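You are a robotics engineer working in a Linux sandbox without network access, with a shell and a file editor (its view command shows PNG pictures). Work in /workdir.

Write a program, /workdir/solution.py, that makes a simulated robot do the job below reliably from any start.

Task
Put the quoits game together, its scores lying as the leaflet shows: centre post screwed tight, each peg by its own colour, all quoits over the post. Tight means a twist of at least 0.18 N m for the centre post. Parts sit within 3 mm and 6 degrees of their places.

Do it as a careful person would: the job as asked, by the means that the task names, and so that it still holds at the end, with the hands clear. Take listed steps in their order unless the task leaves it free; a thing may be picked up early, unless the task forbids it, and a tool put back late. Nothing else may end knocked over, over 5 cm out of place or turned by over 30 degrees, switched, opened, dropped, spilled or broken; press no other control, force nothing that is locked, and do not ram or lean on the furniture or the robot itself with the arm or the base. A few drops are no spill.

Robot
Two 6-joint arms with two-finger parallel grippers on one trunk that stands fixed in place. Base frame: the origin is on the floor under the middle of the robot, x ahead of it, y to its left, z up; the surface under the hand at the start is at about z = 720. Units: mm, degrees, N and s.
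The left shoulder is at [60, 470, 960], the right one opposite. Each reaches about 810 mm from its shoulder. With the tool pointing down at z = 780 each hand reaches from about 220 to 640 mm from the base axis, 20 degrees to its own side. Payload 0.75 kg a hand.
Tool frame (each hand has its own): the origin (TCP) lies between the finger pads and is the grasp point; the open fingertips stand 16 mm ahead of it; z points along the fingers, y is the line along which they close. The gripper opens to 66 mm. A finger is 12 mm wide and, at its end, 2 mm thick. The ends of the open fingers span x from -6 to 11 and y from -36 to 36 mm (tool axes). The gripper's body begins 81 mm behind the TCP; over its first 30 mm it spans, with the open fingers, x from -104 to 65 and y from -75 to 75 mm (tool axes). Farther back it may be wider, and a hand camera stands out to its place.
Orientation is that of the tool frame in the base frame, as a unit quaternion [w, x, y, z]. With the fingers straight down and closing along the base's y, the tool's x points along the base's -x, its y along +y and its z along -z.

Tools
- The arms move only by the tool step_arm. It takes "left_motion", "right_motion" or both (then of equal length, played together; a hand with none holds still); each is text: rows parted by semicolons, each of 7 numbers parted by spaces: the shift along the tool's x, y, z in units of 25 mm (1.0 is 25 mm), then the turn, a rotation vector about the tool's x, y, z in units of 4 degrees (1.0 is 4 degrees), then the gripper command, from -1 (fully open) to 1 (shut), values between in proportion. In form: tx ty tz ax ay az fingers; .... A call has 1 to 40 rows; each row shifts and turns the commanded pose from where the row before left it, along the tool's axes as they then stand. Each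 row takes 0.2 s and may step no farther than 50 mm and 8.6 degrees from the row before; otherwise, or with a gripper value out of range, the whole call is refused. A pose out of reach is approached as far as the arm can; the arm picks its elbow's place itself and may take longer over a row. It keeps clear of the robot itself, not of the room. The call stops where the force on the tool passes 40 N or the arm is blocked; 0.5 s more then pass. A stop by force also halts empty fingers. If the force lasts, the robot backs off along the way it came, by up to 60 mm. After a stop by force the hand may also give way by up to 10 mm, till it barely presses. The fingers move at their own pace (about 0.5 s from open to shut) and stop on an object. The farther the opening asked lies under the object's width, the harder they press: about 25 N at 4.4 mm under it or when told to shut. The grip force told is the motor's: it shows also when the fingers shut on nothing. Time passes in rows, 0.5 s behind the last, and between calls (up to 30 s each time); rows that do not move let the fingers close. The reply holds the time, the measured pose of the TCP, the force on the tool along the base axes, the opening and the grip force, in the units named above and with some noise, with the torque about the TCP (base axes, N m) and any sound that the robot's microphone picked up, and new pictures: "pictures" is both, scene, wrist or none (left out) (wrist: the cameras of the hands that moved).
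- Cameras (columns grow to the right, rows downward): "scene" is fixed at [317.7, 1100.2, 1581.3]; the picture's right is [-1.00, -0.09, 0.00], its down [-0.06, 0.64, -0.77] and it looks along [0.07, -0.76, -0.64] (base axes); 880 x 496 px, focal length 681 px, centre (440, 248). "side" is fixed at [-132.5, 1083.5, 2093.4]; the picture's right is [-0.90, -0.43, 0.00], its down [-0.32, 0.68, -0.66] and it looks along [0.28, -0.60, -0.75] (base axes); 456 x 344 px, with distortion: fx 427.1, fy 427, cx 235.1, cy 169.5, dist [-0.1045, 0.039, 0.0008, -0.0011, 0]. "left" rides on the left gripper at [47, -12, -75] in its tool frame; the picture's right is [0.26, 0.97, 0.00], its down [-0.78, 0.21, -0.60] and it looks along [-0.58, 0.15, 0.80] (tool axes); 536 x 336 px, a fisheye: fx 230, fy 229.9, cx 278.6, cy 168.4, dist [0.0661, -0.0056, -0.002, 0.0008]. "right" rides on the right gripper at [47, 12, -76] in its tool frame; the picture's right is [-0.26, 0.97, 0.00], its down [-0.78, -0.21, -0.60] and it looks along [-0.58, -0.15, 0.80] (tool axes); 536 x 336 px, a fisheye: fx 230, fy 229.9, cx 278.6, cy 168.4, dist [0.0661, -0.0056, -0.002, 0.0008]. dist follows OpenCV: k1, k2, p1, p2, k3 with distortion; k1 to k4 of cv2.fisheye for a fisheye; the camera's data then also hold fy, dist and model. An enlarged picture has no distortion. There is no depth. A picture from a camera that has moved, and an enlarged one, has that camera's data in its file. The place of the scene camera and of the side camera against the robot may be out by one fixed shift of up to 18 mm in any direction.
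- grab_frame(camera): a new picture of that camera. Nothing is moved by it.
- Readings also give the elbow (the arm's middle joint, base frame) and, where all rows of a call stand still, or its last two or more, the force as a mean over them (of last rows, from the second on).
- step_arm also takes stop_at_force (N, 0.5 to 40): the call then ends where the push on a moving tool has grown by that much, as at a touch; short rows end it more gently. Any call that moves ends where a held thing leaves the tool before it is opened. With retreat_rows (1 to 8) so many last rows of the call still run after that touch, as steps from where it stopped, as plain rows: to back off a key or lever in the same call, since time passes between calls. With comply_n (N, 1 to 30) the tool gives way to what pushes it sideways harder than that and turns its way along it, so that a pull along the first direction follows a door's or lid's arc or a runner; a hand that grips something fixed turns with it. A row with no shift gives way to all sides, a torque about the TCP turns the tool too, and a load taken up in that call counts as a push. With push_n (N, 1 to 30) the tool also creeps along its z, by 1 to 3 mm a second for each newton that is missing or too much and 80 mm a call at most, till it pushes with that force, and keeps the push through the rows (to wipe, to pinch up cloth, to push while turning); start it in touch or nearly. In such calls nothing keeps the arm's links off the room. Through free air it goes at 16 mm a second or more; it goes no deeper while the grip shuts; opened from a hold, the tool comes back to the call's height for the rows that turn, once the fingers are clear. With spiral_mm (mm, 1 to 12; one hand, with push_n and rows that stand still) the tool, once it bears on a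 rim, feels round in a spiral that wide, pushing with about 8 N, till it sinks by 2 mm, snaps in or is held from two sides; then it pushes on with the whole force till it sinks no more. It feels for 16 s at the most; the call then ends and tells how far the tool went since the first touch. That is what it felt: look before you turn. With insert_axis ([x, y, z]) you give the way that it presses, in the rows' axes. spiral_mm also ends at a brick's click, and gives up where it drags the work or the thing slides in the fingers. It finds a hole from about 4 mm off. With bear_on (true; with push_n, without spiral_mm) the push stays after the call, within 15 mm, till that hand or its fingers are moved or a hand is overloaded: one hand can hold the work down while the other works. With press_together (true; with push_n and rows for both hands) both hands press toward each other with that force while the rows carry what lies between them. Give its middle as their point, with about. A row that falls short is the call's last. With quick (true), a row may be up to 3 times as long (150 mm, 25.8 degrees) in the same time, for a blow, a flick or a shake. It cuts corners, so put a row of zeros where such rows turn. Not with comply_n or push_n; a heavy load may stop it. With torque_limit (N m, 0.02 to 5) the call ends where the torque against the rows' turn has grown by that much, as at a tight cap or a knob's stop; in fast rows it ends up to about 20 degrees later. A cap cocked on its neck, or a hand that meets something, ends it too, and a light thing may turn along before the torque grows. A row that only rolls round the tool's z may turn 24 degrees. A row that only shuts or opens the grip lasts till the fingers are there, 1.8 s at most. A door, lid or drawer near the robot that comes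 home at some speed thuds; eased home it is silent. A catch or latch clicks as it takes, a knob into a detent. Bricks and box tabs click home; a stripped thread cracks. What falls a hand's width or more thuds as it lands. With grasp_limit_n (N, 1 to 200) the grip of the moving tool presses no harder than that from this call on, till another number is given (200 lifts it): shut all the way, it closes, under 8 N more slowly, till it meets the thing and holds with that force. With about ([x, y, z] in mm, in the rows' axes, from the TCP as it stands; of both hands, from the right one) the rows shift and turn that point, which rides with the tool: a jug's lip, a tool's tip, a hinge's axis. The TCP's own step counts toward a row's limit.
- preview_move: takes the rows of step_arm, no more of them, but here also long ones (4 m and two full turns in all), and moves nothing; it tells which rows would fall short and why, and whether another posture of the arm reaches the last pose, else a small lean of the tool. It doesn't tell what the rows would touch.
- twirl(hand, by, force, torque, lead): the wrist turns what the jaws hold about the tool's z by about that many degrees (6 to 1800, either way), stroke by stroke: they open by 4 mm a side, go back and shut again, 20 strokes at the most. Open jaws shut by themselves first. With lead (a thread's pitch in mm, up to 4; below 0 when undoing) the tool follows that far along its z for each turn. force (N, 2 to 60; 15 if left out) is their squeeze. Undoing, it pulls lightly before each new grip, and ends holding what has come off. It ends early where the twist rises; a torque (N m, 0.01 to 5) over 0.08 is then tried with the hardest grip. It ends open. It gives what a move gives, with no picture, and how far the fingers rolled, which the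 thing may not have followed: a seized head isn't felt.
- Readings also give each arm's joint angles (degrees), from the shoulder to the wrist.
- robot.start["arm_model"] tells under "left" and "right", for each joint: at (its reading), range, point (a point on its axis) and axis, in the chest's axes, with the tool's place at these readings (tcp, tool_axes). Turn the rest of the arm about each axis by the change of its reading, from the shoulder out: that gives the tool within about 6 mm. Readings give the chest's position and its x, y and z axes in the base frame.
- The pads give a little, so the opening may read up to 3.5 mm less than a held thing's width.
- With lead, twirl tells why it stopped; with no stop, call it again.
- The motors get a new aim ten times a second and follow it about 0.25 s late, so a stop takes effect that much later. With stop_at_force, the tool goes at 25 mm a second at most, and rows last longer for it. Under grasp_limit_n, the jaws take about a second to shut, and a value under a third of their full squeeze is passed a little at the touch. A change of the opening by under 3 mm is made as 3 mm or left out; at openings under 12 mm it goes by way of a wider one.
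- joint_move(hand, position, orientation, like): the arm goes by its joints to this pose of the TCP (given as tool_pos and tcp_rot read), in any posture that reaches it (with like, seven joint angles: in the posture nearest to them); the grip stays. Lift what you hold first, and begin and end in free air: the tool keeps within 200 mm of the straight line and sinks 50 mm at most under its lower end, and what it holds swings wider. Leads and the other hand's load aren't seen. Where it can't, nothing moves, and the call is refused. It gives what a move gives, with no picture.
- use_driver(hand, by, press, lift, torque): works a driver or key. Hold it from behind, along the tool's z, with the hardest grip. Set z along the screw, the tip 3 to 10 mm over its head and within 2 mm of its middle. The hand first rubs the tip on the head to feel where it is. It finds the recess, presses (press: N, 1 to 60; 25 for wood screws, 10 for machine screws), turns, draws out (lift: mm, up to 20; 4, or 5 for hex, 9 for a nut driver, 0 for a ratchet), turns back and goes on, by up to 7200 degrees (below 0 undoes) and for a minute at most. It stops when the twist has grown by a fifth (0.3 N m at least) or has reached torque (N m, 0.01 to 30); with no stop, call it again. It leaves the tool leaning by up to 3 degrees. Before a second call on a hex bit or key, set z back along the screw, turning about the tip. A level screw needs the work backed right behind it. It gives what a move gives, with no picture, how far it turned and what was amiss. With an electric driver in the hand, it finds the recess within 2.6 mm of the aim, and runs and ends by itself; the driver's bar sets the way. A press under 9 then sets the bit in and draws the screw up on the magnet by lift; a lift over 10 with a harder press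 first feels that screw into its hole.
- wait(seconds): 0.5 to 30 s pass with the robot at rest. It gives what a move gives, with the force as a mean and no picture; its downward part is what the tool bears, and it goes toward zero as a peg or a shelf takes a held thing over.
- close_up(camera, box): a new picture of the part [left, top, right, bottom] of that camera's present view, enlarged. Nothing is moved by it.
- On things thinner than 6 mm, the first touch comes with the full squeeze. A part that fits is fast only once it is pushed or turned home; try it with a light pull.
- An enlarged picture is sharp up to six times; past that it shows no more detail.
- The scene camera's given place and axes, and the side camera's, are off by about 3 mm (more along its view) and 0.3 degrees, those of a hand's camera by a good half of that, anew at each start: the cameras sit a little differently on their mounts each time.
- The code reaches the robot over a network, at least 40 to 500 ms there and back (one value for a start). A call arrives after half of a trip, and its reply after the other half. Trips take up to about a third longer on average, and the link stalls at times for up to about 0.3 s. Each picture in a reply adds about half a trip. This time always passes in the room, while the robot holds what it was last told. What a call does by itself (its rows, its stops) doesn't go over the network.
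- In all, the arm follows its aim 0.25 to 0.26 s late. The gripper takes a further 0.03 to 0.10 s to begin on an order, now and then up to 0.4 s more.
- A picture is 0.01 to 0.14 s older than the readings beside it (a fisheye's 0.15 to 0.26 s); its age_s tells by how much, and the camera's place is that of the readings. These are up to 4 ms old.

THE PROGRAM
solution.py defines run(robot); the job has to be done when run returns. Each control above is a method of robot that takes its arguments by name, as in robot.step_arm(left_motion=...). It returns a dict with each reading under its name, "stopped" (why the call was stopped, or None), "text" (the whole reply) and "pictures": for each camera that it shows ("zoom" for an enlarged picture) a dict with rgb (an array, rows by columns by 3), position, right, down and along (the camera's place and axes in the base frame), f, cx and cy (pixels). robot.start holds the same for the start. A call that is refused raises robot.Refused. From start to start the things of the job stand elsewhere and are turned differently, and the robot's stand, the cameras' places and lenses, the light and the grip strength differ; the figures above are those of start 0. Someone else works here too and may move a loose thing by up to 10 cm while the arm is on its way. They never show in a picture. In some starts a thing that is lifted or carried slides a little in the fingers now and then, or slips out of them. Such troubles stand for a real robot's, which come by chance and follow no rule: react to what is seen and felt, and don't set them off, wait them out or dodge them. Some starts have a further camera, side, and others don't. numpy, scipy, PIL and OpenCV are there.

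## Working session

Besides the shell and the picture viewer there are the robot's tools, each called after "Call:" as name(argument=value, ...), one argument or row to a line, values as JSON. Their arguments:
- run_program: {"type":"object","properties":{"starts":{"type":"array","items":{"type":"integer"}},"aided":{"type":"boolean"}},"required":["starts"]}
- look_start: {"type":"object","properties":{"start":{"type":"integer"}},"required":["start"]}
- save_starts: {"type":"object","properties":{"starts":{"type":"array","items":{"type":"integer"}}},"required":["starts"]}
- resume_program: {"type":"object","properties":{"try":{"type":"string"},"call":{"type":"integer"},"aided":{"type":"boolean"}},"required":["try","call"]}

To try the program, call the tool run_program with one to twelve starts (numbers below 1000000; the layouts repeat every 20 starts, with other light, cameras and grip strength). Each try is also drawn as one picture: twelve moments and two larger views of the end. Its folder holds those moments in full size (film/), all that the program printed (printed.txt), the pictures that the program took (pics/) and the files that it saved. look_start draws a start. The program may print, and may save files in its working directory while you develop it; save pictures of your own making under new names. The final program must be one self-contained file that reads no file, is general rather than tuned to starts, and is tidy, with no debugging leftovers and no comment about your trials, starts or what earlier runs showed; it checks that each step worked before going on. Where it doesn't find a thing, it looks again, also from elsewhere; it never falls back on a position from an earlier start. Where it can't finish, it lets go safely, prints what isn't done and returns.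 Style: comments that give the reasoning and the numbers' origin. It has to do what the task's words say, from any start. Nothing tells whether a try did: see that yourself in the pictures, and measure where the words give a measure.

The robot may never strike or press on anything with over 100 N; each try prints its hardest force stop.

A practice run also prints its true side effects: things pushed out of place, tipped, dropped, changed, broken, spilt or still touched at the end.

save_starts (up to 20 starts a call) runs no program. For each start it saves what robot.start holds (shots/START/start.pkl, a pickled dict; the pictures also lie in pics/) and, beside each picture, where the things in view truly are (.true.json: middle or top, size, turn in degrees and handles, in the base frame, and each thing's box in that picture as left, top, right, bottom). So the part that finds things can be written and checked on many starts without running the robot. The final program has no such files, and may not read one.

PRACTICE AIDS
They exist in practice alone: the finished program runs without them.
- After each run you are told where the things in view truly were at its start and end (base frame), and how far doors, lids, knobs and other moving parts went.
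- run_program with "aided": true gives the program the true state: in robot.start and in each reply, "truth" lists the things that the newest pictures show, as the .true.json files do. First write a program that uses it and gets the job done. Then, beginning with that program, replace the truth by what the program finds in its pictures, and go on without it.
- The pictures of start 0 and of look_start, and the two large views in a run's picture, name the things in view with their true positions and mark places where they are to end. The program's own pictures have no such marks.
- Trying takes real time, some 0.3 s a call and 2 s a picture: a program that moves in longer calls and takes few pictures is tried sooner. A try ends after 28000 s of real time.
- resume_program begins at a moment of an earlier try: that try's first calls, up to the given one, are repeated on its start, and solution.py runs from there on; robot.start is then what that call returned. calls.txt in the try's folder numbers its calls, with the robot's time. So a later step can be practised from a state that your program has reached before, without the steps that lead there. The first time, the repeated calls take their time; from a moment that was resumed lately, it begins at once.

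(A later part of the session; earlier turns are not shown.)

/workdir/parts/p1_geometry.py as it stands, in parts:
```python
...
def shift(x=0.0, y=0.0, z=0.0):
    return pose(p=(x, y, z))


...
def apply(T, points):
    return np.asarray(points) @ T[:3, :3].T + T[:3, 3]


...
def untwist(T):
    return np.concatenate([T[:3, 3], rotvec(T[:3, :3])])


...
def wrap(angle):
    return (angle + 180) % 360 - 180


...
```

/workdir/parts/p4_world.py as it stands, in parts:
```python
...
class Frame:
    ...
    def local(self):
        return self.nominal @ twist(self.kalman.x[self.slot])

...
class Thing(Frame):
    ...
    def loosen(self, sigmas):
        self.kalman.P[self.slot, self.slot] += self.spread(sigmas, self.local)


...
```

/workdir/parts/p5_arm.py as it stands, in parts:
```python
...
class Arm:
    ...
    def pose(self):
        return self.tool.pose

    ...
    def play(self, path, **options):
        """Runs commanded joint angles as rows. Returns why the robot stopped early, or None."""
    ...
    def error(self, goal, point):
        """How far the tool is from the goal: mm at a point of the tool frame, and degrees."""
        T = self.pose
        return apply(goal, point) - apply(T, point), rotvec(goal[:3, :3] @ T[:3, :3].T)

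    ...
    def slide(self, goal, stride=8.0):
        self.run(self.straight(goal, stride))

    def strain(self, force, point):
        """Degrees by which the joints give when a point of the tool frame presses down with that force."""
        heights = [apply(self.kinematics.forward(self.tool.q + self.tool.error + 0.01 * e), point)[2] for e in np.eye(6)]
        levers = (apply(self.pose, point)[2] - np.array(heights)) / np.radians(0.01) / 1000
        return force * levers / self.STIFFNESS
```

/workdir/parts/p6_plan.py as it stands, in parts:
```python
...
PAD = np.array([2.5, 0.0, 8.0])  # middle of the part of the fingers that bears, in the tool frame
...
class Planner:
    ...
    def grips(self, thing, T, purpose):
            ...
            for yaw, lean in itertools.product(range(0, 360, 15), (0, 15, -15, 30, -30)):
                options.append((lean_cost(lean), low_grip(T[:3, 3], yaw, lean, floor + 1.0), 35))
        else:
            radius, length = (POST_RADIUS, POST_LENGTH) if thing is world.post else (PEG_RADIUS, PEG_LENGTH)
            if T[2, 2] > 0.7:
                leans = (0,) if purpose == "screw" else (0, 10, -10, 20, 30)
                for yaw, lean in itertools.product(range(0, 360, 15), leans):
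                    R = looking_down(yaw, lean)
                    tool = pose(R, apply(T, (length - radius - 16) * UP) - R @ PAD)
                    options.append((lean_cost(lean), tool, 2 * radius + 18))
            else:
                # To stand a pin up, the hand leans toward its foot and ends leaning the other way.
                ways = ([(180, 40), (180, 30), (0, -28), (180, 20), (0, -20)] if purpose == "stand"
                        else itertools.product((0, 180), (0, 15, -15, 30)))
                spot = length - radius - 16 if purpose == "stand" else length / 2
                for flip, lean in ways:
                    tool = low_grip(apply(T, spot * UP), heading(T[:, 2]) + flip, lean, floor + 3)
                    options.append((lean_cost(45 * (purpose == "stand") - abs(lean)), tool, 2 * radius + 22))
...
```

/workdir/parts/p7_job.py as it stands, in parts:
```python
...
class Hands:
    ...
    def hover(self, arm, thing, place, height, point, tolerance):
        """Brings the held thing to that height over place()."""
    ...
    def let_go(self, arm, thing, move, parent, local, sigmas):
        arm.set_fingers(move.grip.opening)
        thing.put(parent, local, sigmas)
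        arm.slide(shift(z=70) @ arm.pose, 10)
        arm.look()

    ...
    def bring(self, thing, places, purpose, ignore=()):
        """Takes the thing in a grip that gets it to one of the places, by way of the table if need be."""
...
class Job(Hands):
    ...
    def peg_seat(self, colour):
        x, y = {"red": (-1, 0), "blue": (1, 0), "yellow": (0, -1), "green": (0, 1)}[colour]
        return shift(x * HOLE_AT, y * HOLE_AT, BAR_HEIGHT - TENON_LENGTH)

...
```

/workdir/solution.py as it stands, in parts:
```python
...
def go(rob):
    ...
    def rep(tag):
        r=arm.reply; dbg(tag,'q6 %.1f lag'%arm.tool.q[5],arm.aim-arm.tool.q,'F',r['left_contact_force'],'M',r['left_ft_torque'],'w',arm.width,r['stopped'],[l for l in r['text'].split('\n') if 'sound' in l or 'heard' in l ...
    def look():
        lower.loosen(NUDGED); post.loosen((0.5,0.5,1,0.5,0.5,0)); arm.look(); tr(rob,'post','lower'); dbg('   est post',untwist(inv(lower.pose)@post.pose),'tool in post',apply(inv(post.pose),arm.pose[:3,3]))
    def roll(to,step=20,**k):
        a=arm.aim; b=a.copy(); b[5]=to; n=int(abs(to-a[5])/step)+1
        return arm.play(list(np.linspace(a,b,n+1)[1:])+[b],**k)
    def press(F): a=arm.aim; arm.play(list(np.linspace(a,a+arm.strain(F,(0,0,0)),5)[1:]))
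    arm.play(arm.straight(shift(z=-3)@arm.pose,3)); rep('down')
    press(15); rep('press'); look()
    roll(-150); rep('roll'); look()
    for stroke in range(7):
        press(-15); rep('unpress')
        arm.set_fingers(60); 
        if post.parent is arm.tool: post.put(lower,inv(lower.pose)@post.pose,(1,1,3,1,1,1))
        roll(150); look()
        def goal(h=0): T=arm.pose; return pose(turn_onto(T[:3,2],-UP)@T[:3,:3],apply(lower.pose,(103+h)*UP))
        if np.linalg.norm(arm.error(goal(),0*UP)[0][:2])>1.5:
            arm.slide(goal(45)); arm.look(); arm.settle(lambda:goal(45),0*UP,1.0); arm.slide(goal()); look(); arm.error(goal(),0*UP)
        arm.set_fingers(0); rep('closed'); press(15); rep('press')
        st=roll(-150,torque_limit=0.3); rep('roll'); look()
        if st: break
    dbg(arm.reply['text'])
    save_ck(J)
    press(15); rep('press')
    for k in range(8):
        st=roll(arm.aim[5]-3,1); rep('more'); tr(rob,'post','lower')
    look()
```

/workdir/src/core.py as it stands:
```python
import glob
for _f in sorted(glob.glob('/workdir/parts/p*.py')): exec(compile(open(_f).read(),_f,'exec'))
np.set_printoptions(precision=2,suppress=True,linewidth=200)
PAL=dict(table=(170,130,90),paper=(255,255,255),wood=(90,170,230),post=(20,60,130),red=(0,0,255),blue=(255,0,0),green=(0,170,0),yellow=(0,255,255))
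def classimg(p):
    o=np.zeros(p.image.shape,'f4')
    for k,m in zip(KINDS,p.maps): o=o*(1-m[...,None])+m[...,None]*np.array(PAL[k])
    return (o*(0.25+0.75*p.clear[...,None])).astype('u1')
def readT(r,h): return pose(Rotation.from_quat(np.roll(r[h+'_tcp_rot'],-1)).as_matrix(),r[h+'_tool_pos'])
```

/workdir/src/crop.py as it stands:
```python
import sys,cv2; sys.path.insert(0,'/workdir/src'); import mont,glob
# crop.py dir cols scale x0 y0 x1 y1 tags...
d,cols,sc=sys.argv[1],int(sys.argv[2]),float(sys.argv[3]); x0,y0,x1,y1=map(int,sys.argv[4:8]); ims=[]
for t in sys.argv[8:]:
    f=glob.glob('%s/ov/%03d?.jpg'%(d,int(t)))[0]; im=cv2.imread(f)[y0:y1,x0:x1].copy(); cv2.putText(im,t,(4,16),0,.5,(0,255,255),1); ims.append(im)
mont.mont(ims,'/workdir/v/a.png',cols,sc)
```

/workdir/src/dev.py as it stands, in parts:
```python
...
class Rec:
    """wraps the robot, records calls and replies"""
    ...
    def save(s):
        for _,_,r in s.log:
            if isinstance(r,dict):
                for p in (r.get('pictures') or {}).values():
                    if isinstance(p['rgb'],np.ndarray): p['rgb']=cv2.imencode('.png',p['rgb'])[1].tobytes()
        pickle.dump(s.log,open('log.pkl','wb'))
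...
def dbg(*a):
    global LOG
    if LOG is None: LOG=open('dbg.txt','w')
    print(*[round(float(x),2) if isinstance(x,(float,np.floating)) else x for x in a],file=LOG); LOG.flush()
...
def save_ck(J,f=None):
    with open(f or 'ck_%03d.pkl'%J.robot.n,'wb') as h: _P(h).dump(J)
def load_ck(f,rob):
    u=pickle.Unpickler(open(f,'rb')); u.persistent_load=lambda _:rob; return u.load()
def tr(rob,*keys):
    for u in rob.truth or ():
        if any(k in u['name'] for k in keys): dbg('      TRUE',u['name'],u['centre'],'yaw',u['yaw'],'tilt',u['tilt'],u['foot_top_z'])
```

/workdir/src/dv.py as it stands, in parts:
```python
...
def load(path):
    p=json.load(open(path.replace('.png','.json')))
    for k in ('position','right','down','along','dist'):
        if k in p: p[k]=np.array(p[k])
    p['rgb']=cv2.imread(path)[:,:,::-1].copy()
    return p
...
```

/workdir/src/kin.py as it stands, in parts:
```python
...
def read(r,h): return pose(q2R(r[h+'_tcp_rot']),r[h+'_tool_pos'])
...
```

```bash
cd /workdir && cat > src/show.sh <<'E'
d=${1:-$(ls -d /workdir/runs/* | tail -1)}
grep -v "  look " $d/dbg.txt | sed 's/TRUE //; s/cross bar//; s/centre//; s/\.0,/,/g; s/\.0\]/]/g; s/\.0 / /g' | sed 's/  */ /g' | cut -c1-${2:-200}
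E
bash src/show.sh | grep -v "^right\|^chest"; ls $(ls -d runs/* | tail -1)
```

```text
down q6 -1 lag [ 0.1 0.5 0.17 -0.27 -0.17 0.44] F [-0.8, 0.5, 2.3] M [0.08, 0.05, 0] w 24.7 None []
press q6 -0.9 lag [ 0.03 1.46 1.13 -0.26 0.09 0.33] F [1.6, -1, 11.8] M [0.1, -0.09, 0.03] w 24.7 None []
 lower [401, 199, 739] yaw 165 tilt 0 [720, 758]
 post [401, 199, 800] yaw -136 tilt 0 [749, 852]
 est post [ -0.31 -0.7 26.51 0.83 -0.97 -120.02] tool in post [-0.47 0.2 81.95]
roll q6 -149.8 lag [-0.11 1.43 1.01 -0.14 -0.45 -0.15] F [-2.5, 1.2, 16.5] M [0.06, -0.05, 0.13] w 24.7 None []
 lower [401, 199, 739] yaw 165 tilt 0 [720, 758]
 post [401, 199, 800] yaw 75 tilt 0 [748, 851]
 est post [ 0.08 0.13 26.07 0.7 1.32 90.76] tool in post [-0.53 0.16 81.62]
unpress q6 -150 lag [-0.1 0.07 0.07 -0.02 -0.44 -0.03] F [-3.6, 3.2, 3.6] M [-0.05, -0.12, -0.01] w 24.7 None []
 lower [401, 199, 739] yaw 165 tilt 0 [720, 758]
 post [401, 199, 800] yaw 75 tilt 0 [748, 851]
 est post [-1.57 2.91 25.96 3.74 -0.24 90.52] tool in post [ 1.58 -0.01 81.49]
 err [ 1.76 0.48 -4.39] [ 0.48 -0.81 -0. ]
 err [ 0.81 -2.58 2.51] [-0.34 -0.41 -0. ]
 err [-1.04 0.54 -1.53] [0.01 0.18 0. ]
 err [-1.73 0.17 -2.78] [0.4 0.56 0. ]
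 err [-0.38 0.26 -0.97] [ 0.21 0.23 -0. ]
 lower [401, 199, 739] yaw 165 tilt 0 [720, 758]
 post [401, 199, 800] yaw 75 tilt 0 [748, 851]
 est post [-1.26 3.15 26.43 3.52 -0.62 90.53] tool in post [ 0.31 1.62 77.23]
 err [-0.4 0.01 -0.6 ] [-0.15 -0.2 0. ]
closed q6 150.6 lag [ 0.15 0.39 0.68 -0.19 -0.34 0.43] F [2.8, -3, 4.6] M [0.17, 0.06, -0.03] w 24.6 None []
press q6 150.8 lag [ 0.06 1.81 1.51 -0.02 -0.18 0.23] F [1.1, -2.2, 17.4] M [-0.01, 0.19, 0.04] w 24.6 None []
roll q6 -149.5 lag [ 0.12 1.79 1.29 -0.04 0.13 -0.49] F [1.4, -1.1, 16.8] M [-0.15, -0.1, 0.15] w 24.4 None []
 lower [402, 199, 739] yaw 165 tilt 0 [720, 758]
 post [402, 199, 799] yaw 135 tilt 0 [747, 850]
 est post [-0.73 0.99 25.34 1.66 1.06 90.57] tool in post [-0.42 2.23 76.59]
unpress q6 -150 lag [ 0.13 0.34 0.49 -0.02 -0.25 -0.05] F [-1.7, 0.7, 0.8] M [-0.05, 0.1, -0.02] w 24.4 None []
 lower [401, 199, 739] yaw 165 tilt 0 [720, 758]
 post [401, 199, 799] yaw 134 tilt 0 [747, 850]
 est post [-0.3 0.34 26. 1.3 0.57 90.58] tool in post [ 0.36 1.25 75.23]
 err [0.04 0.08 1.76] [-0.3 -0.08 0. ]
closed q6 149.9 lag [ 0.12 0.37 0.35 -0.09 0. 0.09] F [0, 0.3, 2.1] M [0.02, -0.06, -0.01] w 24.4 None []
press q6 149.9 lag [ 0.09 1.78 1.22 -0.06 0.01 0.06] F [1, -2.1, 13.9] M [0.06, 0.05, 0.01] w 24.4 None []
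roll q6 -149.5 lag [ 0.09 1.53 1.28 0.03 0.05 -0.46] F [1.1, -2.4, 12.1] M [0.11, 0.09, 0.1] w 24.4 None []
 lower [401, 199, 739] yaw 165 tilt 0 [720, 758]
 post [401, 199, 798] yaw -164 tilt 0 [746, 849]
 est post [-0.26 0.23 24.87 1.01 1.16 90.58] tool in post [-0.43 1.65 75.23]
unpress q6 -149.8 lag [ 0.1 0.16 0.37 -0.02 0.06 -0.21] F [0.9, -1.1, 2.8] M [-0.01, 0.01, 0] w 24.4 None []
 lower [401, 199, 739] yaw 165 tilt 0 [720, 758]
 post [401, 199, 798] yaw -164 tilt 0 [746, 849]
 est post [-0.18 -0.13 25.03 0.85 0.74 90.58] tool in post [ 0.59 0.18 74.72]
 err [1.04 0.11 3.24] [-0.28 -0.23 0. ]
closed q6 149.8 lag [ 0.14 0.15 0.37 -0.17 -0.37 0.16] F [2.2, -2.2, 3.3] M [0.07, 0.24, 0.02] w 24.7 None []
press q6 150 lag [ 0.12 1.65 0.99 0.04 -0.03 0.02] F [2.8, -0.3, 15.1] M [-0.13, -0.01, -0.01] w 24.7 None []
roll q6 -149.6 lag [-0.06 1.46 1.07 -0. -0.13 -0.38] F [-0.1, -1.6, 12.8] M [-0.04, -0.08, 0.14] w 24.7 None []
 lower [400, 199, 739] yaw 165 tilt 0 [720, 758]
 post [400, 199, 797] yaw -103 tilt 0 [745, 848]
 est post [-0.48 0.04 24.06 0.36 0.84 90.59] tool in post [-0.4 -0.73 74.51]
unpress q6 -149.6 lag [-0.05 0.1 0.17 -0.05 -0.09 -0.37] F [1.7, -2.9, 1.7] M [0.21, 0.12, 0.07] w 24.7 None []
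 lower [400, 199, 739] yaw 165 tilt 0 [720, 758]
 post [400, 199, 797] yaw -103 tilt 0 [745, 848]
 est post [-0.34 0.04 23.98 0.72 0.44 90.58] tool in post [ 0.71 -0.03 74.17]
 err [0.77 0.34 4.85] [-0.53 -0.31 0. ]
closed q6 149.8 lag [-0.05 0.01 0.27 -0.02 -0.01 0.17] F [1.9, -2.4, 1] M [0.08, 0.17, -0.05] w 24.6 None []
press q6 150 lag [-0.06 1.45 1.05 0.08 0.13 -0.01] F [1.4, -1.7, 11.6] M [-0.18, -0.14, 0.07] w 24.6 None []
roll q6 -149.7 lag [-0.07 1.31 0.97 0.01 0.31 -0.27] F [1, -1.7, 8.4] M [-0.05, -0.19, 0.12] w 24.6 None []
 lower [399, 199, 739] yaw 165 tilt 0 [720, 758]
 post [399, 199, 796] yaw -43 tilt 0 [744, 847]
 est post [-0.63 0.28 23.25 0.54 0.77 90.59] tool in post [-0.32 0.5 73.71]
unpress q6 -149.8 lag [-0.04 -0.13 0.2 -0.11 -0.4 -0.17] F [-2, 0.3, 0] M [-0.1, -0.04, 0.06] w 24.6 None []
 lower [398, 201, 739] yaw 165 tilt 0 [720, 758]
 post [398, 201, 796] yaw -43 tilt 0 [744, 847]
 est post [-0.12 0.12 23.23 0.72 0.56 90.58] tool in post [ 1.18 0.45 73.5 ]
 err [0.79 1.01 6.26] [-0.62 -0.83 0. ]
closed q6 149.3 lag [-0.01 -0.15 0.28 -0.33 -0.28 0.69] F [2.1, -0.2, -0.1] M [-0.04, 0.03, -0.05] w 24.4 None []
press q6 149.6 lag [-0.02 1.34 0.94 -0.3 -0.02 0.39] F [1.7, -2.6, 10.3] M [0.03, 0.12, -0.03] w 24.4 None []
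roll q6 -120.9 lag [0. 0. 0. 0. 0. 0.] F [-0.3, 0.5, 0.6] M [0.04, 0.06, -0.05] w 0 stopped in row 15 (left hand): the held thing left the tool; the commanded pose is now the measured one []
 lower [375, 188, 739] yaw 151 tilt 0 [720, 758]
 post [375, 188, 795] yaw -148 tilt 0 [744, 847]
 est post [-0.09 0.15 23.25 0.67 0.61 90.58] tool in post [-29.48 13.55 66.69]
clock: 293.4
left_tool_pos: [398.5, 201.7, 809.7]
left_tcp_rot: [-0.01, 0.988, 0.153, 0.02]
left_contact_force: [-0.3, 0.5, 0.6]
left_ft_torque: [0.04, 0.06, -0.05]
left_width: 0.0
left_grip_force: 19.2
left_joint angles: [39.6, 28.3, 0, 100.1, -3.3, 51, -120.9]
left_elbow: [210.1, 345.9, 1195.9]
left joints allow a turn about the tool's z of: [50, -290]
stopped in row 15 (left hand): the held thing left the tool; the commanded pose is now the measured one
press q6 -121 lag [0.28 0.97 0.71 0.05 0.1 0.16] F [3.2, -1.9, 6.1] M [-0.1, 0.17, 0.07] w 0 None []
more q6 -122.8 lag [ 0.26 0.88 0.66 0.26 0.27 -1.04] F [2.5, -0.5, 5.2] M [-0.13, 0.14, 0.2] w 0 None []
 lower [374, 188, 739] yaw 151 tilt 0 [720, 758]
 post [374, 188, 796] yaw -148 tilt 0 [744, 847]
more q6 -126.5 lag [ 0.34 0.75 0.67 0.02 0.15 -0.34] F [4.6, -2.3, 4.5] M [0.02, 0.19, 0.14] w 0 None []
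 lower [372, 189, 739] yaw 151 tilt 0 [720, 758]
 post [372, 189, 796] yaw -148 tilt 0 [744, 847]
more q6 -129.2 lag [ 0.38 0.6 0.69 0.02 0.02 -0.66] F [4.5, -1.2, 4.8] M [-0.04, 0.21, 0.18] w 0 None []
 lower [371, 190, 739] yaw 151 tilt 0 [720, 758]
 post [371, 190, 796] yaw -148 tilt 0 [744, 847]
more q6 -132.3 lag [ 0.37 0.6 0.58 0.13 0.28 -0.52] F [5.3, -2.8, 4] M [0, 0.22, 0.12] w 0 None []
 lower [370, 190, 739] yaw 151 tilt 0 [720, 758]
 post [370, 190, 796] yaw -148 tilt 0 [744, 847]
more q6 -135.3 lag [ 0.37 0.58 0.55 -0.07 0.39 -0.52] F [5.2, -4.4, 3] M [0.04, 0.18, 0.17] w 0 None []
 lower [369, 190, 739] yaw 151 tilt 0 [720, 758]
 post [369, 190, 796] yaw -148 tilt 0 [744, 847]
more q6 -138.2 lag [ 0.36 0.55 0.58 -0.04 -0.04 -0.68] F [1.9, -0.5, 3.1] M [0.03, 0.16, 0.16] w 0 None []
 lower [367, 191, 739] yaw 151 tilt 0 [720, 758]
 post [367, 191, 796] yaw -148 tilt 0 [744, 847]
more q6 -141.2 lag [ 0.33 0.56 0.53 0.07 0.15 -0.69] F [2.6, -2, 1.8] M [0.06, 0.08, 0.16] w 0 None []
 lower [366, 192, 739] yaw 152 tilt 0 [720, 758]
 post [366, 192, 796] yaw -148 tilt 0 [744, 847]
more q6 -144 lag [ 0.34 0.59 0.5 0.06 0.37 -0.81] F [4.8, -4.4, 3.6] M [0.07, 0.21, 0.17] w 0 None []
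 lower [366, 192, 739] yaw 152 tilt 0 [720, 758]
 post [366, 192, 796] yaw -147 tilt 0 [744, 847]
 lower [366, 192, 739] yaw 152 tilt 0 [720, 758]
 post [366, 192, 796] yaw -147 tilt 0 [744, 847]
 est post [-0.07 0.15 23.25 0.66 0.59 90.58] tool in post [-32.9 21.72 59.32]
calls.txt
ck_055.pkl
dbg.txt
film
film.png
log.pkl
ov
pics
printed.txt
solution.py
```

```bash
cd /workdir && python3 - <<'E'
s=open('solution.py').read()
s=s.replace("for stroke in range(7):","for stroke in range(5):")
s=s.replace('''        if np.linalg.norm(arm.error(goal(),0*UP)[0][:2])>1.5:''','''        if np.linalg.norm(arm.error(goal(),0*UP)[0][:2])>1.5 or stroke==4:''')
s=s.replace('''        st=roll(-150,torque_limit=0.3); rep('roll'); look()
        if st: break
''','''        if stroke<4: st=roll(-150,torque_limit=0.1); rep('roll'); look()
''')
a=s.index("    dbg(arm.reply['text'])")
s=s[:a]+'''    save_ck(J)
    roll(100); 
    for k in range(30):
        a=arm.aim; b=a.copy(); b[5]-=3
        arm.play([(a+b)/2,b,b,b],pictures='wrist'); r=arm.reply; rob.truth=r['truth']
        T={u['name']:u for u in r['truth']}; P,B=T['centre post'],T['lower cross bar']
        dbg('q6 %.1f lag %.2f'%(arm.tool.q[5],arm.aim[5]-arm.tool.q[5]),'F',r['left_contact_force'],'Mz',r['left_ft_torque'][2],'w',arm.width,r['left_grip_force'],'post',P['yaw'],'bar',B['yaw'],B['centre'],'rel',wrap(P['yaw']-B['yaw']),r['stopped'],[l for l in r['text'].split('\\n') if l[:4] not in ('left','righ','ches','cloc')])
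'''
open('solution.py','w').write(s)
E
```

```text
(no output)
```

Call:
resume_program(
  try="011_start0",
  call=122,
  aided=true,
)

```text
start 0: the program ran to its end; ended at 337 s after 82 calls; force stops 0; side effects: qt post is still touched; picture: runs/015_start0/film.png
truly, at the start (base frame, mm): lower cross bar middle [369.0, 209.0, 739.0], turned 39.0 degrees; upper cross bar middle [477.0, -68.0, 732.0], turned 92.0 degrees; red quoit peg middle [531.0, 349.0, 772.0], turned -91.0 degrees; blue quoit peg middle [532.0, 453.0, 772.0], turned -91.0 degrees; green quoit peg middle [530.0, 297.0, 772.0], turned -91.0 degrees; yellow quoit peg middle [531.0, 401.0, 772.0], turned -91.0 degrees; rope quoit middle [300.0, -295.0, 727.0], turned -121.0 degrees; rope quoit middle [420.0, -275.0, 727.0], turned -90.0 degrees; rope quoit middle [560.0, -363.0, 727.0], turned 111.0 degrees; centre post middle [328.0, 406.0, 733.0], turned 123.0 degrees
truly, at the end (base frame, mm): lower cross bar middle [398.0, 201.0, 739.0], turned 164.0 degrees; upper cross bar middle [398.0, 201.0, 732.0], turned -106.0 degrees; red quoit peg middle [531.0, 349.0, 772.0], turned -91.0 degrees; blue quoit peg middle [532.0, 453.0, 772.0], turned -91.0 degrees; green quoit peg middle [530.0, 297.0, 772.0], turned -91.0 degrees; yellow quoit peg middle [531.0, 401.0, 772.0], turned -91.0 degrees; rope quoit middle [300.0, -295.0, 727.0], turned -121.0 degrees; rope quoit middle [420.0, -275.0, 727.0], turned -90.0 degrees; rope quoit middle [560.0, -363.0, 727.0], turned 111.0 degrees; centre post middle [398.0, 201.0, 795.0], turned -134.0 degrees; leaflet middle [765.0, 44.0, 853.0], turned -103.0 degrees
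```

```bash
cd /workdir && bash src/show.sh | grep  "^roll\|^q6"; ls $(ls -d runs/* | tail -1); tail -3 $(ls -d runs/* | tail -1)/calls.txt
```

```text
roll q6 -149.8 lag [-0.11 1.43 1.01 -0.14 -0.45 -0.15] F [-1.1, -0.2, 15.8] M [0.14, 0.02, 0.12] w 24.7 None []
roll q6 -149.9 lag [ 0.12 1.24 1. -0.29 0.27 -0.11] F [2.9, -1.8, 8.3] M [0.11, 0.09, 0.1] w 24.4 None []
roll q6 -149.8 lag [-0.08 1.15 0.74 -0.16 0.34 -0.18] F [3.2, -2.2, 8.1] M [0.21, 0.1, 0.12] w 24.4 None []
roll q6 -149.9 lag [-0.03 0.94 0.79 -0.14 0.17 -0.06] F [2.3, -2.3, 5.8] M [0.08, 0, 0.11] w 24.6 None []
roll q6 -150 lag [-0.06 0.87 0.65 -0.26 0.26 -0.05] F [1.2, -0.9, 5.2] M [0.06, -0.14, 0.13] w 24.6 None []
q6 97.9 lag -0.85 F [0.8, -2.4, 17.1] Mz 0.2 w 24.4 24.6 post -93 bar 165 [399, 200, 739] rel 102 None []
q6 94.2 lag -0.17 F [-0.1, -0.4, 16] Mz 0.13 w 24.4 25.3 post -96 bar 165 [399, 200, 739] rel 99 None []
q6 91.8 lag -0.84 F [1.6, -1.9, 15] Mz 0.22 w 24.4 24.5 post -99 bar 164 [399, 200, 739] rel 97 None []
q6 88.7 lag -0.73 F [-0.7, 0.3, 14.8] Mz 0.15 w 24.4 25.5 post -102 bar 165 [399, 200, 739] rel 93 None []
q6 86 lag -0.95 F [1.5, -2.3, 14.9] Mz 0.19 w 24.4 24.8 post -105 bar 165 [399, 201, 739] rel 90 None []
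q6 82.2 lag -0.22 F [-0.6, 0, 14.7] Mz 0.14 w 24.4 24.9 post -108 bar 165 [399, 201, 739] rel 87 None []
q6 79.4 lag -0.42 F [3.4, -1.6, 17.6] Mz 0.13 w 24.4 24.8 post -111 bar 164 [399, 200, 739] rel 85 None []
q6 76.4 lag -0.36 F [3.3, -3.5, 14.7] Mz 0.13 w 24.4 25.1 post -114 bar 164 [399, 201, 739] rel 82 None []
q6 73.9 lag -0.90 F [0.9, -1.7, 13.5] Mz 0.19 w 24.4 24.8 post -117 bar 164 [399, 200, 739] rel 79 None []
q6 70.6 lag -0.58 F [3.6, -3.2, 16.1] Mz 0.17 w 24.4 24.9 post -120 bar 164 [399, 201, 739] rel 76 None []
q6 67.7 lag -0.70 F [1.2, -1.2, 13.4] Mz 0.19 w 24.4 25.3 post -123 bar 164 [399, 200, 739] rel 73 None []
q6 64.7 lag -0.65 F [0.4, -0.7, 14.7] Mz 0.21 w 24.4 25.2 post -126 bar 164 [398, 201, 739] rel 70 None []
q6 61.7 lag -0.74 F [0, -1, 15.3] Mz 0.21 w 24.4 25.1 post -128 bar 164 [398, 201, 739] rel 68 None []
q6 59 lag -0.96 F [-0.7, -0.7, 14.3] Mz 0.34 w 24.4 25 post -131 bar 164 [398, 201, 739] rel 65 None []
q6 56.1 lag -1.13 F [-0.7, -1.9, 14.4] Mz 0.37 w 24.4 25.6 post -132 bar 164 [398, 201, 739] rel 64 None []
q6 53.2 lag -1.16 F [1.7, -2.1, 13.2] Mz 0.34 w 24.4 24.9 post -133 bar 164 [398, 201, 739] rel 63 None []
q6 50 lag -1.01 F [0.9, -1.7, 12.3] Mz 0.33 w 24.6 25.2 post -133 bar 164 [398, 201, 739] rel 63 None []
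q6 46.9 lag -0.86 F [0.6, -1.3, 11.4] Mz 0.32 w 24.7 25 post -133 bar 164 [398, 201, 739] rel 63 None []
q6 43.5 lag -0.47 F [2, -1.7, 10.8] Mz 0.24 w 24.6 24.8 post -133 bar 164 [398, 201, 739] rel 63 None []
q6 40.2 lag -0.20 F [2.9, -3.8, 10.5] Mz 0.2 w 24.6 25.1 post -133 bar 164 [398, 201, 739] rel 63 None []
q6 37.2 lag -0.19 F [3.5, -2.9, 8.7] Mz 0.27 w 24.4 24.8 post -133 bar 164 [398, 201, 739] rel 63 None []
q6 34.4 lag -0.41 F [1.8, -1.4, 10] Mz 0.3 w 24.4 25 post -133 bar 164 [398, 201, 739] rel 63 None []
q6 31.9 lag -0.93 F [1, -2, 9.3] Mz 0.37 w 24.6 24.8 post -133 bar 164 [398, 201, 739] rel 63 None []
q6 28.5 lag -0.51 F [0.3, -1.8, 8.9] Mz 0.29 w 24.6 25.2 post -134 bar 164 [398, 201, 739] rel 62 None []
q6 25.7 lag -0.70 F [2, -2.7, 8.3] Mz 0.41 w 24.6 25.1 post -134 bar 164 [398, 201, 739] rel 62 None []
q6 22.9 lag -0.87 F [1.4, -2.2, 7.9] Mz 0.33 w 24.7 24.8 post -134 bar 164 [398, 201, 739] rel 62 None []
q6 19.5 lag -0.48 F [-0.3, -1.2, 10] Mz 0.21 w 24.6 24.8 post -134 bar 164 [398, 201, 739] rel 62 None []
q6 16.6 lag -0.55 F [3.2, -2.9, 9.4] Mz 0.25 w 24.4 24.6 post -134 bar 164 [398, 201, 739] rel 62 None []
q6 13.5 lag -0.55 F [1, -3, 8.2] Mz 0.28 w 24.4 25.2 post -134 bar 164 [398, 201, 739] rel 62 None []
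q6 10.6 lag -0.59 F [0.3, -2, 7.8] Mz 0.29 w 24.4 24.7 post -134 bar 164 [398, 201, 739] rel 62 None []
calls.txt
ck_051.pkl
dbg.txt
film
film.png
log.pkl
ov
pics
printed.txt
solution.py
202 334.4 s step_arm
203 335.9 s step_arm
204 337.4 s step_arm
```

```bash
cd /workdir && for r in 010 011; do python3 - $r <<'E'
import pickle,sys,re
d='/workdir/runs/%s_start0/'%sys.argv[1]
L=pickle.load(open(d+'log.pkl','rb'))
txt=open(d+'dbg.txt').read().split('\n'); on=None; n=0
for i,l in enumerate(txt):
    if l.startswith('TAKE'): on=l.split()[1] if 'peg' in l else None; mode=0
    if not on: continue
    m=re.match(r'  look (\d+)',l)
    if m: n=int(m.group(1))
    if l.startswith(('in hand','   at','seated')):
        t=[u for u in L[n][2]['truth'] if u['name'].startswith(on)]; b=[u for u in L[n][2]['truth'] if u['name'].startswith('lower')]
        print(on,n,l.strip(),txt[i-2][:40] if 'at' in l[:6] else '',[(u['centre'],u['tilt']) for u in t])
E
done
```

```text
red 157 in hand [ 0.12  0.23  1.02  1.33 -0.27  0.  ]  [([521.0, 353.0, 798.0], 1)]
red 171 at [-0.98 -0.94 17.74 -0.37  0.34  0.36] down 18 None [0.1, -0.8, 2.2] [([287.0, 235.0, 791.0], 0)]
red 173 at [-0.87  0.45 13.02 -0.15  0.43  0.4 ] down 12 None [0.4, 0.1, 1.8] [([287.0, 235.0, 786.0], 1)]
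red 175 at [0.29 1.44 8.12 0.73 0.17 0.5 ] down 6 None [0.1, -1.1, 6.3] [([287.0, 234.0, 782.0], 1)]
red 177 at [ 0.43  0.5  -1.4  -0.5   0.38  0.41] down -4 None [0.0, -0.1, 8.5] [([287.0, 234.0, 773.0], 1)]
red 180 seated [ 1.1  -0.88  1.06 -4.73 -0.75  0.  ]    at [ 0.43  0.5  -1.4  -0.5   0.38  0. [([287.0, 234.0, 773.0], 1)]
red 142 in hand [ 0.46  0.18  1.31  1.26 -0.39  0.  ]  [([521.0, 352.0, 798.0], 0)]
red 154 at [-0.67  0.68 20.08 -0.83  0.14 -0.07] down 18 None [0.7, -0.3, 1.6] [([517.0, 158.0, 793.0], 1)]
red 156 at [-0.24  2.81 13.52 -0.27  0.18  0.16] down 12 None [5.0, -4.2, 7.0] [([517.0, 157.0, 787.0], 1)]
red 158 at [-0.45  3.45 13.75 -0.96  1.13  0.06] down 6 None [4.4, -4.2, 9.6] [([518.0, 156.0, 787.0], 2)]
red 160 at [ 0.37  5.79 14.36 -1.36  1.2   0.33] down -4 None [5.5, -3.3, 8.8] [([521.0, 155.0, 787.0], 3)]
red 163 seated [0. 0. 0. 0. 0. 0.]    at [ 0.37  5.79 14.36 -1.36  1.2   0. [([478.0, 171.0, 754.0], 90)]
blue 175 in hand [ 0.47  0.28  1.25  1.65 -4.21 -0.01]  [([523.0, 455.0, 799.0], 4)]
blue 187 at [ 0.38 -0.52 18.08 -0.72 -0.54  0.44] down 18 None [0.7, -1.1, 2.1] [([290.0, 229.0, 791.0], 1)]
blue 189 at [-0.41 -0.57 12.79 -1.44 -0.58  0.6 ] down 12 None [-0.9, 0.0, 3.9] [([291.0, 230.0, 786.0], 1)]
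blue 191 at [ 0.45  0.87  8.62  0.36  1.   -0.1 ] down 6 None [0.4, 0.2, 7.2] [([290.0, 228.0, 782.0], 2)]
blue 193 at [-0.16  1.26  1.55 -0.48  2.67  0.07] down -4 None [0.6, -0.6, 10.4] [([290.0, 227.0, 774.0], 3)]
blue 196 seated [-0.12  0.9   1.04 -0.48  2.85  0.  ]    at [-0.16  1.26  1.55 -0.48  2.67  0. [([290.0, 227.0, 774.0], 3)]
green 210 in hand [ 1.49  0.04  0.26  5.25 -6.27  0.09]  [([525.0, 300.0, 799.0], 7)]
green 220 at [-0.5  -0.   18.16 -0.4   0.52  0.04] down 18 None [0.8, -1.7, 1.5] [([368.0, 83.0, 791.0], 3)]
green 222 at [-0.2   0.6  14.02 -0.22  0.57  0.22] down 12 None [3.3, -6.3, 8.7] [([368.0, 83.0, 787.0], 3)]
green 224 at [-2.07  1.67 15.41  0.88  2.05  0.31] down 6 None [-1.2, 0.2, 13.4] [([368.0, 82.0, 787.0], 4)]
green 226 at [12.1   1.03 12.34  0.34 -2.1   0.23] down -4 None [3.2, -4.2, 15.3] [([373.0, 77.0, 787.0], 11)]
green 229 seated [0. 0. 0. 0. 0. 0.]    at [12.1   1.03 12.34  0.34 -2.1   0. [([313.0, 0.0, 730.0], 90)]
yellow 241 in hand [ 0.4   0.31  1.78  1.43 -9.41 -0.  ]  [([525.0, 403.0, 802.0], 8)]
yellow 251 at [-0.15 -0.86 16.96 -0.75  0.1   0.3 ] down 18 None [-0.5, -0.9, 2.1] [([437.0, 306.0, 791.0], 1)]
yellow 253 at [-2.56  0.35 12.22 -0.42  0.83  0.16] down 12 None [-2.6, -0.3, 4.7] [([436.0, 308.0, 787.0], 2)]
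yellow 255 at [-1.55  0.27 12.9  -0.1   2.68  0.02] down 6 None [-1.3, -0.5, 13.7] [([438.0, 307.0, 787.0], 4)]
yellow 257 at [15.   -0.28  8.18 -0.28 -2.07 -0.23] down -4 None [8.4, -4.8, 16.5] [([446.0, 304.0, 785.0], 16)]
yellow 260 seated [ 1.9  -1.56 16.48 -0.14 -5.92  0.  ]    at [15.   -0.28  8.18 -0.28 -2.07 -0. [([483.0, 282.0, 740.0], 110)]
```

```bash
cd /workdir && sed -i 's/def strain(self, force, point)/def give(self, force, point)/' parts/p5_arm.py && python3 - <<'E'
p='parts/p6_plan.py'; s=open(p).read()
s=s.replace('''                    tool = pose(R, apply(T, (length - radius - 16) * UP) - R @ PAD)
''','''                    tool = pose(R, apply(T, (84 if thing is world.post else 45) * UP) - R @ (PAD * (purpose != "screw", 1, 1)))
''')
open(p,'w').write(s)
E
cat > solution.py <<'E'
import sys; sys.path.insert(0,'/workdir/src')
from dev import *
def run(robot):
    rob=Rec(robot)
    try: go(rob)
    finally: rob.save()
def extra(r): return [l for l in r['text'].split('\n') if l[:4] not in ('left','righ','ches','cloc')]
def go(rob):
    J=load_ck('/workdir/runs/011_start0/ck_127.pkl',rob); W=J.world; arm=J.arms[0]; post,lower=W.post,W.lower
    for a in J.arms: a.sag=a.lag-a.sense*a.FRICTION
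    for colour,off in zip(COLOURS,[(2.5,0),(0,2.5),(-2.5,0),(0,-2.5)]):
        peg=W.pegs[colour]
        move = J.bring(peg, lambda: [lower.pose @ J.peg_seat(colour) @ pose(rz(a)) for a in range(0, 360, 15)], "fit")
        arm, seat = move.arm, inv(lower.pose) @ move.place
        tr(rob,colour)
        d=move.place[:3,:3]@move.grip.tool[:3,:2]@off
        J.hover(arm, peg, lambda: shift(*d)@lower.pose @ seat, 22, (0, 0, 0), 0.7)
        def at(tag):
            peg.loosen((0.5, 0.2, 1, 0.5, 1, 0)); arm.look(); dbg(tag, untwist(inv(lower.pose @ seat) @ peg.pose),'inhand',untwist(peg.local@move.grip.tool)); tr(rob,colour,'lower')
        arm.slide(shift(*d+16.5*UP)@lower.pose@seat@inv(peg.local),3); at('over')
        t0=rob.clock
        arm.play([arm.aim]*5,push_n=12,spiral_mm=4); dbg('SPIRAL',rob.clock-t0,arm.reply['left_contact_force'],extra(arm.reply)); at('after')
        J.let_go(arm, peg, move, lower, seat, (1, 1, 5, 2, 2, 1))
        dbg("seated", untwist(inv(seat) @ peg.local)); tr(rob,colour,'lower')
E
```

```text
(no output)
```

Call:
resume_program(
  try="011_start0",
  call=127,
  aided=true,
)

```text
start 0: the program ran to its end; ended at 481 s after 114 calls; force stops 0; side effects: qt blue on the floor; picture: runs/016_start0/film.png
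truly, at the start (base frame, mm): lower cross bar middle [369.0, 209.0, 739.0], turned 39.0 degrees; upper cross bar middle [477.0, -68.0, 732.0], turned 92.0 degrees; red quoit peg middle [531.0, 349.0, 772.0], turned -91.0 degrees; blue quoit peg middle [532.0, 453.0, 772.0], turned -91.0 degrees; green quoit peg middle [530.0, 297.0, 772.0], turned -91.0 degrees; yellow quoit peg middle [531.0, 401.0, 772.0], turned -91.0 degrees; rope quoit middle [300.0, -295.0, 727.0], turned -121.0 degrees; rope quoit middle [420.0, -275.0, 727.0], turned -90.0 degrees; rope quoit middle [560.0, -363.0, 727.0], turned 111.0 degrees; centre post middle [328.0, 406.0, 733.0], turned 123.0 degrees
truly, at the end (base frame, mm): lower cross bar middle [402.0, 194.0, 739.0], turned 162.0 degrees; upper cross bar middle [402.0, 194.0, 732.0], turned -108.0 degrees; red quoit peg middle [673.0, 187.0, 730.0], turned -160.0 degrees; blue quoit peg middle [-437.0, 317.0, 10.0], turned 80.0 degrees; green quoit peg middle [274.0, 73.0, 730.0], turned -152.0 degrees; yellow quoit peg middle [440.0, 305.0, 774.0], turned -106.0 degrees; rope quoit middle [300.0, -295.0, 727.0], turned -121.0 degrees; rope quoit middle [420.0, -275.0, 727.0], turned -90.0 degrees; rope quoit middle [560.0, -363.0, 727.0], turned 111.0 degrees; centre post middle [402.0, 194.0, 799.0], turned 71.0 degrees; leaflet middle [765.0, 44.0, 853.0], turned -103.0 degrees
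```

```bash
cd /workdir && bash src/show.sh "" 330; tail -3 $(ls -d runs/* | tail -1)/printed.txt
```

```text
TAKE red peg left 0 [ 0.05 2.54 52.99 126.96 -126.96 -0.1 ] [ 13.7 38.97 86.65 -0. 54.38 103.7 ]
 err [-2.39 0.86 -0.53] [0.02 0.11 0.14]
 err [1.56 2.93 1.56] [ 0.19 0.26 -0.05]
 err [-0.8 0.05 -1.23] [0.11 0.04 0.13]
 err [-0.92 -0.05 -1.55] [0.18 0.23 0.1 ]
closed 18.6 25.5 None
lift None 18.7
in hand [-0.04 0.22 -0.05 0.52 -0.03 0. ]
 red quoit peg [528, 350, 811] yaw -90 tilt 0 [768, 854]
 err [-3.12 2.17 -2.59] [ 0.1 0.25 -0.09]
 err [ 1.15 -2.9 2.99] [-0.63 -0.33 0.26]
 err [-0.61 0.99 -0.23] [ 0.33 -0.11 0.22]
 err [-1.71 0.79 -2.65] [ 0.23 0.2 -0.35]
 err [-0.38 0.59 -0.28] [ 0.06 -0.05 -0.05]
over [ 0.4 -1.87 18.74 0.03 -0.11 0.05] inhand [-0.45 0.29 2.16 0.64 0.28 0.01]
 lower [403, 194, 739] yaw 162 tilt 0 [720, 758]
 red quoit peg [512, 159, 791] yaw 148 tilt 1 [748, 834]
SPIRAL 17.9 [10.3, -5.8, 11.6] ['the left tool went since the first touch: [0, 0.1, -6.5]']
after [-1.21 2.61 9.23 2.22 1.52 0.55] inhand [-0.64 0.33 1.13 -0.82 0.36 -0. ]
 lower [402, 194, 739] yaw 162 tilt 0 [720, 758]
 red quoit peg [515, 157, 787] yaw 159 tilt 6 [742, 831]
seated [0. 0. 0. 0. 0. 0.]
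 lower [402, 194, 739] yaw 162 tilt 0 [720, 758]
 red quoit peg [673, 187, 730] yaw -160 tilt 90 [718, 742]
TAKE blue peg left 0 [ 0.7 2.44 52.99 109.32 -142.47 -0.17] [ 1.13 36.87 90.7 0. 52.43 76.13]
 err [-1.58 1.75 0.39] [-0.03 0.44 0.1 ]
 err [ 0.74 -0.29 0.07] [ 0.05 0.07 -0.4 ]
 err [ 0.25 -0.18 -0.83] [ 0.02 0.07 -0.23]
closed 18.6 25 None
lift None 18.7
in hand [-0.01 0.31 -0.19 1.02 -1.15 -0. ]
 blue quoit peg [527, 455, 812] yaw -92 tilt 1 [769, 855]
 err [2.47 0.5 0.05] [ 0.05 -0.52 -0.53]
 err [-0.53 0.09 -0.47] [ 0.06 0.05 -0.11]
over [-2.69 1.33 16.92 0.2 -0.05 0.02] inhand [-0.05 0.39 0.85 0.93 -1.1 -0. ]
 lower [402, 194, 739] yaw 162 tilt 0 [720, 758]
 blue quoit peg [292, 231, 789] yaw 147 tilt 1 [746, 833]
SPIRAL 17.6 [2.5, 1.6, 12.2] ['the left tool went since the first touch: [-1.5, -0.8, -3.7]']
after [-0.56 -0.37 12.28 -0.92 0.73 0.6 ] inhand [ 0.39 -0.28 -0.6 0.83 0.51 0.01]
 lower [402, 194, 739] yaw 162 tilt 0 [720, 758]
 blue quoit peg [290, 230, 787] yaw 147 tilt 4 [743, 830]
seated [0. 0. 0. 0. 0. 0.]
 lower [402, 194, 739] yaw 162 tilt 0 [720, 758]
 blue quoit peg [-437, 317, 10] yaw 80 tilt 90 [-2, 22]
TAKE green peg left 0 [ 2.55 0.06 52.98 -0. -179.61 0.62] [19.78 41.97 80.78 -0. 57.25 19.78]
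 err [-2.63 -0.15 -1.86] [ 0. 0.17 -0.18]
 err [-0.04 0.08 0.37] [-0.12 0.24 0.23]
 err [0.53 1.26 0.09] [ 0.11 -0.2 0.19]
closed 18.7 24.1 None
lift None 18.6
in hand [-0.77 0.14 -0.41 -0.18 -3.57 0.02]
 green quoit peg [527, 297, 812] yaw -90 tilt 2 [769, 856]
 err [-3.73 2.96 -9. ] [ 0.81 0.53 -0.38]
 err [ 1.44 -1.33 2.2 ] [-0.02 -0.26 -0.23]
 err [-1.69 2.12 -1.96] [ 0.47 0.27 -0.18]
 err [-0.05 0.2 -0.34] [ 0.03 -0.11 0.12]
over [ 3.54 0.28 17.68 -0.01 -0.28 -0.17] inhand [-0.97 0.11 -0.87 -0.09 -4.18 0.03]
 lower [402, 194, 739] yaw 162 tilt 0 [720, 758]
 green quoit peg [368, 80, 789] yaw -137 tilt 1 [746, 832]
SPIRAL 17.8 [2.1, -2.3, 12.6] ['the left tool went since the first touch: [-2, 2.6, -5.3]']
after [-0.25 1.45 9.07 0.62 -0.79 0.27] inhand [ 0.62 0.45 0.21 -0.31 -3.68 0.02]
 lower [402, 194, 739] yaw 162 tilt 0 [720, 758]
 green quoit peg [366, 83, 787] yaw -126 tilt 10 [742, 831]
seated [0. 0. 0. 0. 0. 0.]
 lower [402, 194, 739] yaw 162 tilt 0 [720, 758]
 green quoit peg [274, 73, 730] yaw -152 tilt 90 [716, 744]
TAKE yellow peg left 0 [ 2.51 -0. 53. 0. -179.96 -0.03] [ 7.8 37.73 88.86 0. 53.41 7.8 ]
 err [-1.5 0.92 -0.75] [-0.18 0.16 -0.26]
 err [0.26 0.51 0.55] [-0.15 -0.27 0.34]
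 err [ 0.43 1.64 -0.52] [ 0.07 -0.3 0.24]
closed 18.7 25.2 None
lift None 18.7
in hand [-0.56 -0.13 0.76 -0.13 -2.22 -0. ]
 yellow quoit peg [528, 400, 812] yaw -89 tilt 2 [768, 855]
 err [-0.09 -0.45 -0.5 ] [ 0.1 0.01 -0.21]
 err [-1.34 -1.19 -0.03] [ 0.06 -0.08 -0.33]
 err [-0.28 0.6 -0.67] [ 0.21 -0.13 -0.1 ]
over [ 0.38 -1.46 17.25 0.05 0.31 0.03] inhand [-0.64 0.1 0.64 -0.77 -3.1 -0. ]
 lower [402, 194, 739] yaw 162 tilt 0 [720, 758]
 yellow quoit peg [438, 304, 789] yaw -106 tilt 0 [746, 832]
SPIRAL 4.6 [-1.7, 0.1, 3.1] ['the left tool went since the first touch: [1, 0.7, -13]', 'stopped in row 5 (left hand): it sank and bears again, or is held from two sides; the commanded pose is now the measured one']
after [ 0.51 0.16 3.64 0.54 1.95 -0.04] inhand [-0.43 -0.03 -0.58 -0.68 -0.84 -0. ]
 lower [402, 194, 739] yaw 162 tilt 0 [720, 758]
 yellow quoit peg [440, 305, 774] yaw -106 tilt 4 [731, 818]
seated [ 0.02 0.19 3.08 0.43 3.03 -0. ]
 lower [402, 194, 739] yaw 162 tilt 0 [720, 758]
 yellow quoit peg [440, 305, 774] yaw -106 tilt 4 [731, 818]
```

```bash
cd /workdir && d=runs/016_start0; grep -B1 "^over\|^after" $d/dbg.txt | grep look | cut -c1-200; t=$(grep -B1 "^over\|^after" $d/dbg.txt | grep look | awk '{print substr($2,1,3)}' | xargs); python3 src/crop.py $d 4 1.25 290 130 600 504 $t
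```

```text
  look 028l low:46/1.00 red:52/0.96 gre:53/1.00 rac:68/0.98
  look 030l low:44/0.69 red:52/0.63 gre:43/0.98 rac:61/0.92
  look 053l low:49/1.00 upp:84/0.99 blu:49/0.98
  look 055l low:47/1.00 upp:84/0.98 blu:51/0.84
  look 082l low:105/0.91 upp:110/0.98 red:24/0.67 gre:45/0.96 cen:61/0.79
  look 084l low:87/0.93 upp:97/0.99 gre:48/0.85 cen:58/0.79
  look 109l low:32/1.00 upp:111/0.97 yel:47/1.00 cen:65/0.80 rac:59/0.95
  look 111l low:25/0.87 upp:90/0.92 yel:48/0.96 cen:55/0.87 rac:63/0.96
```

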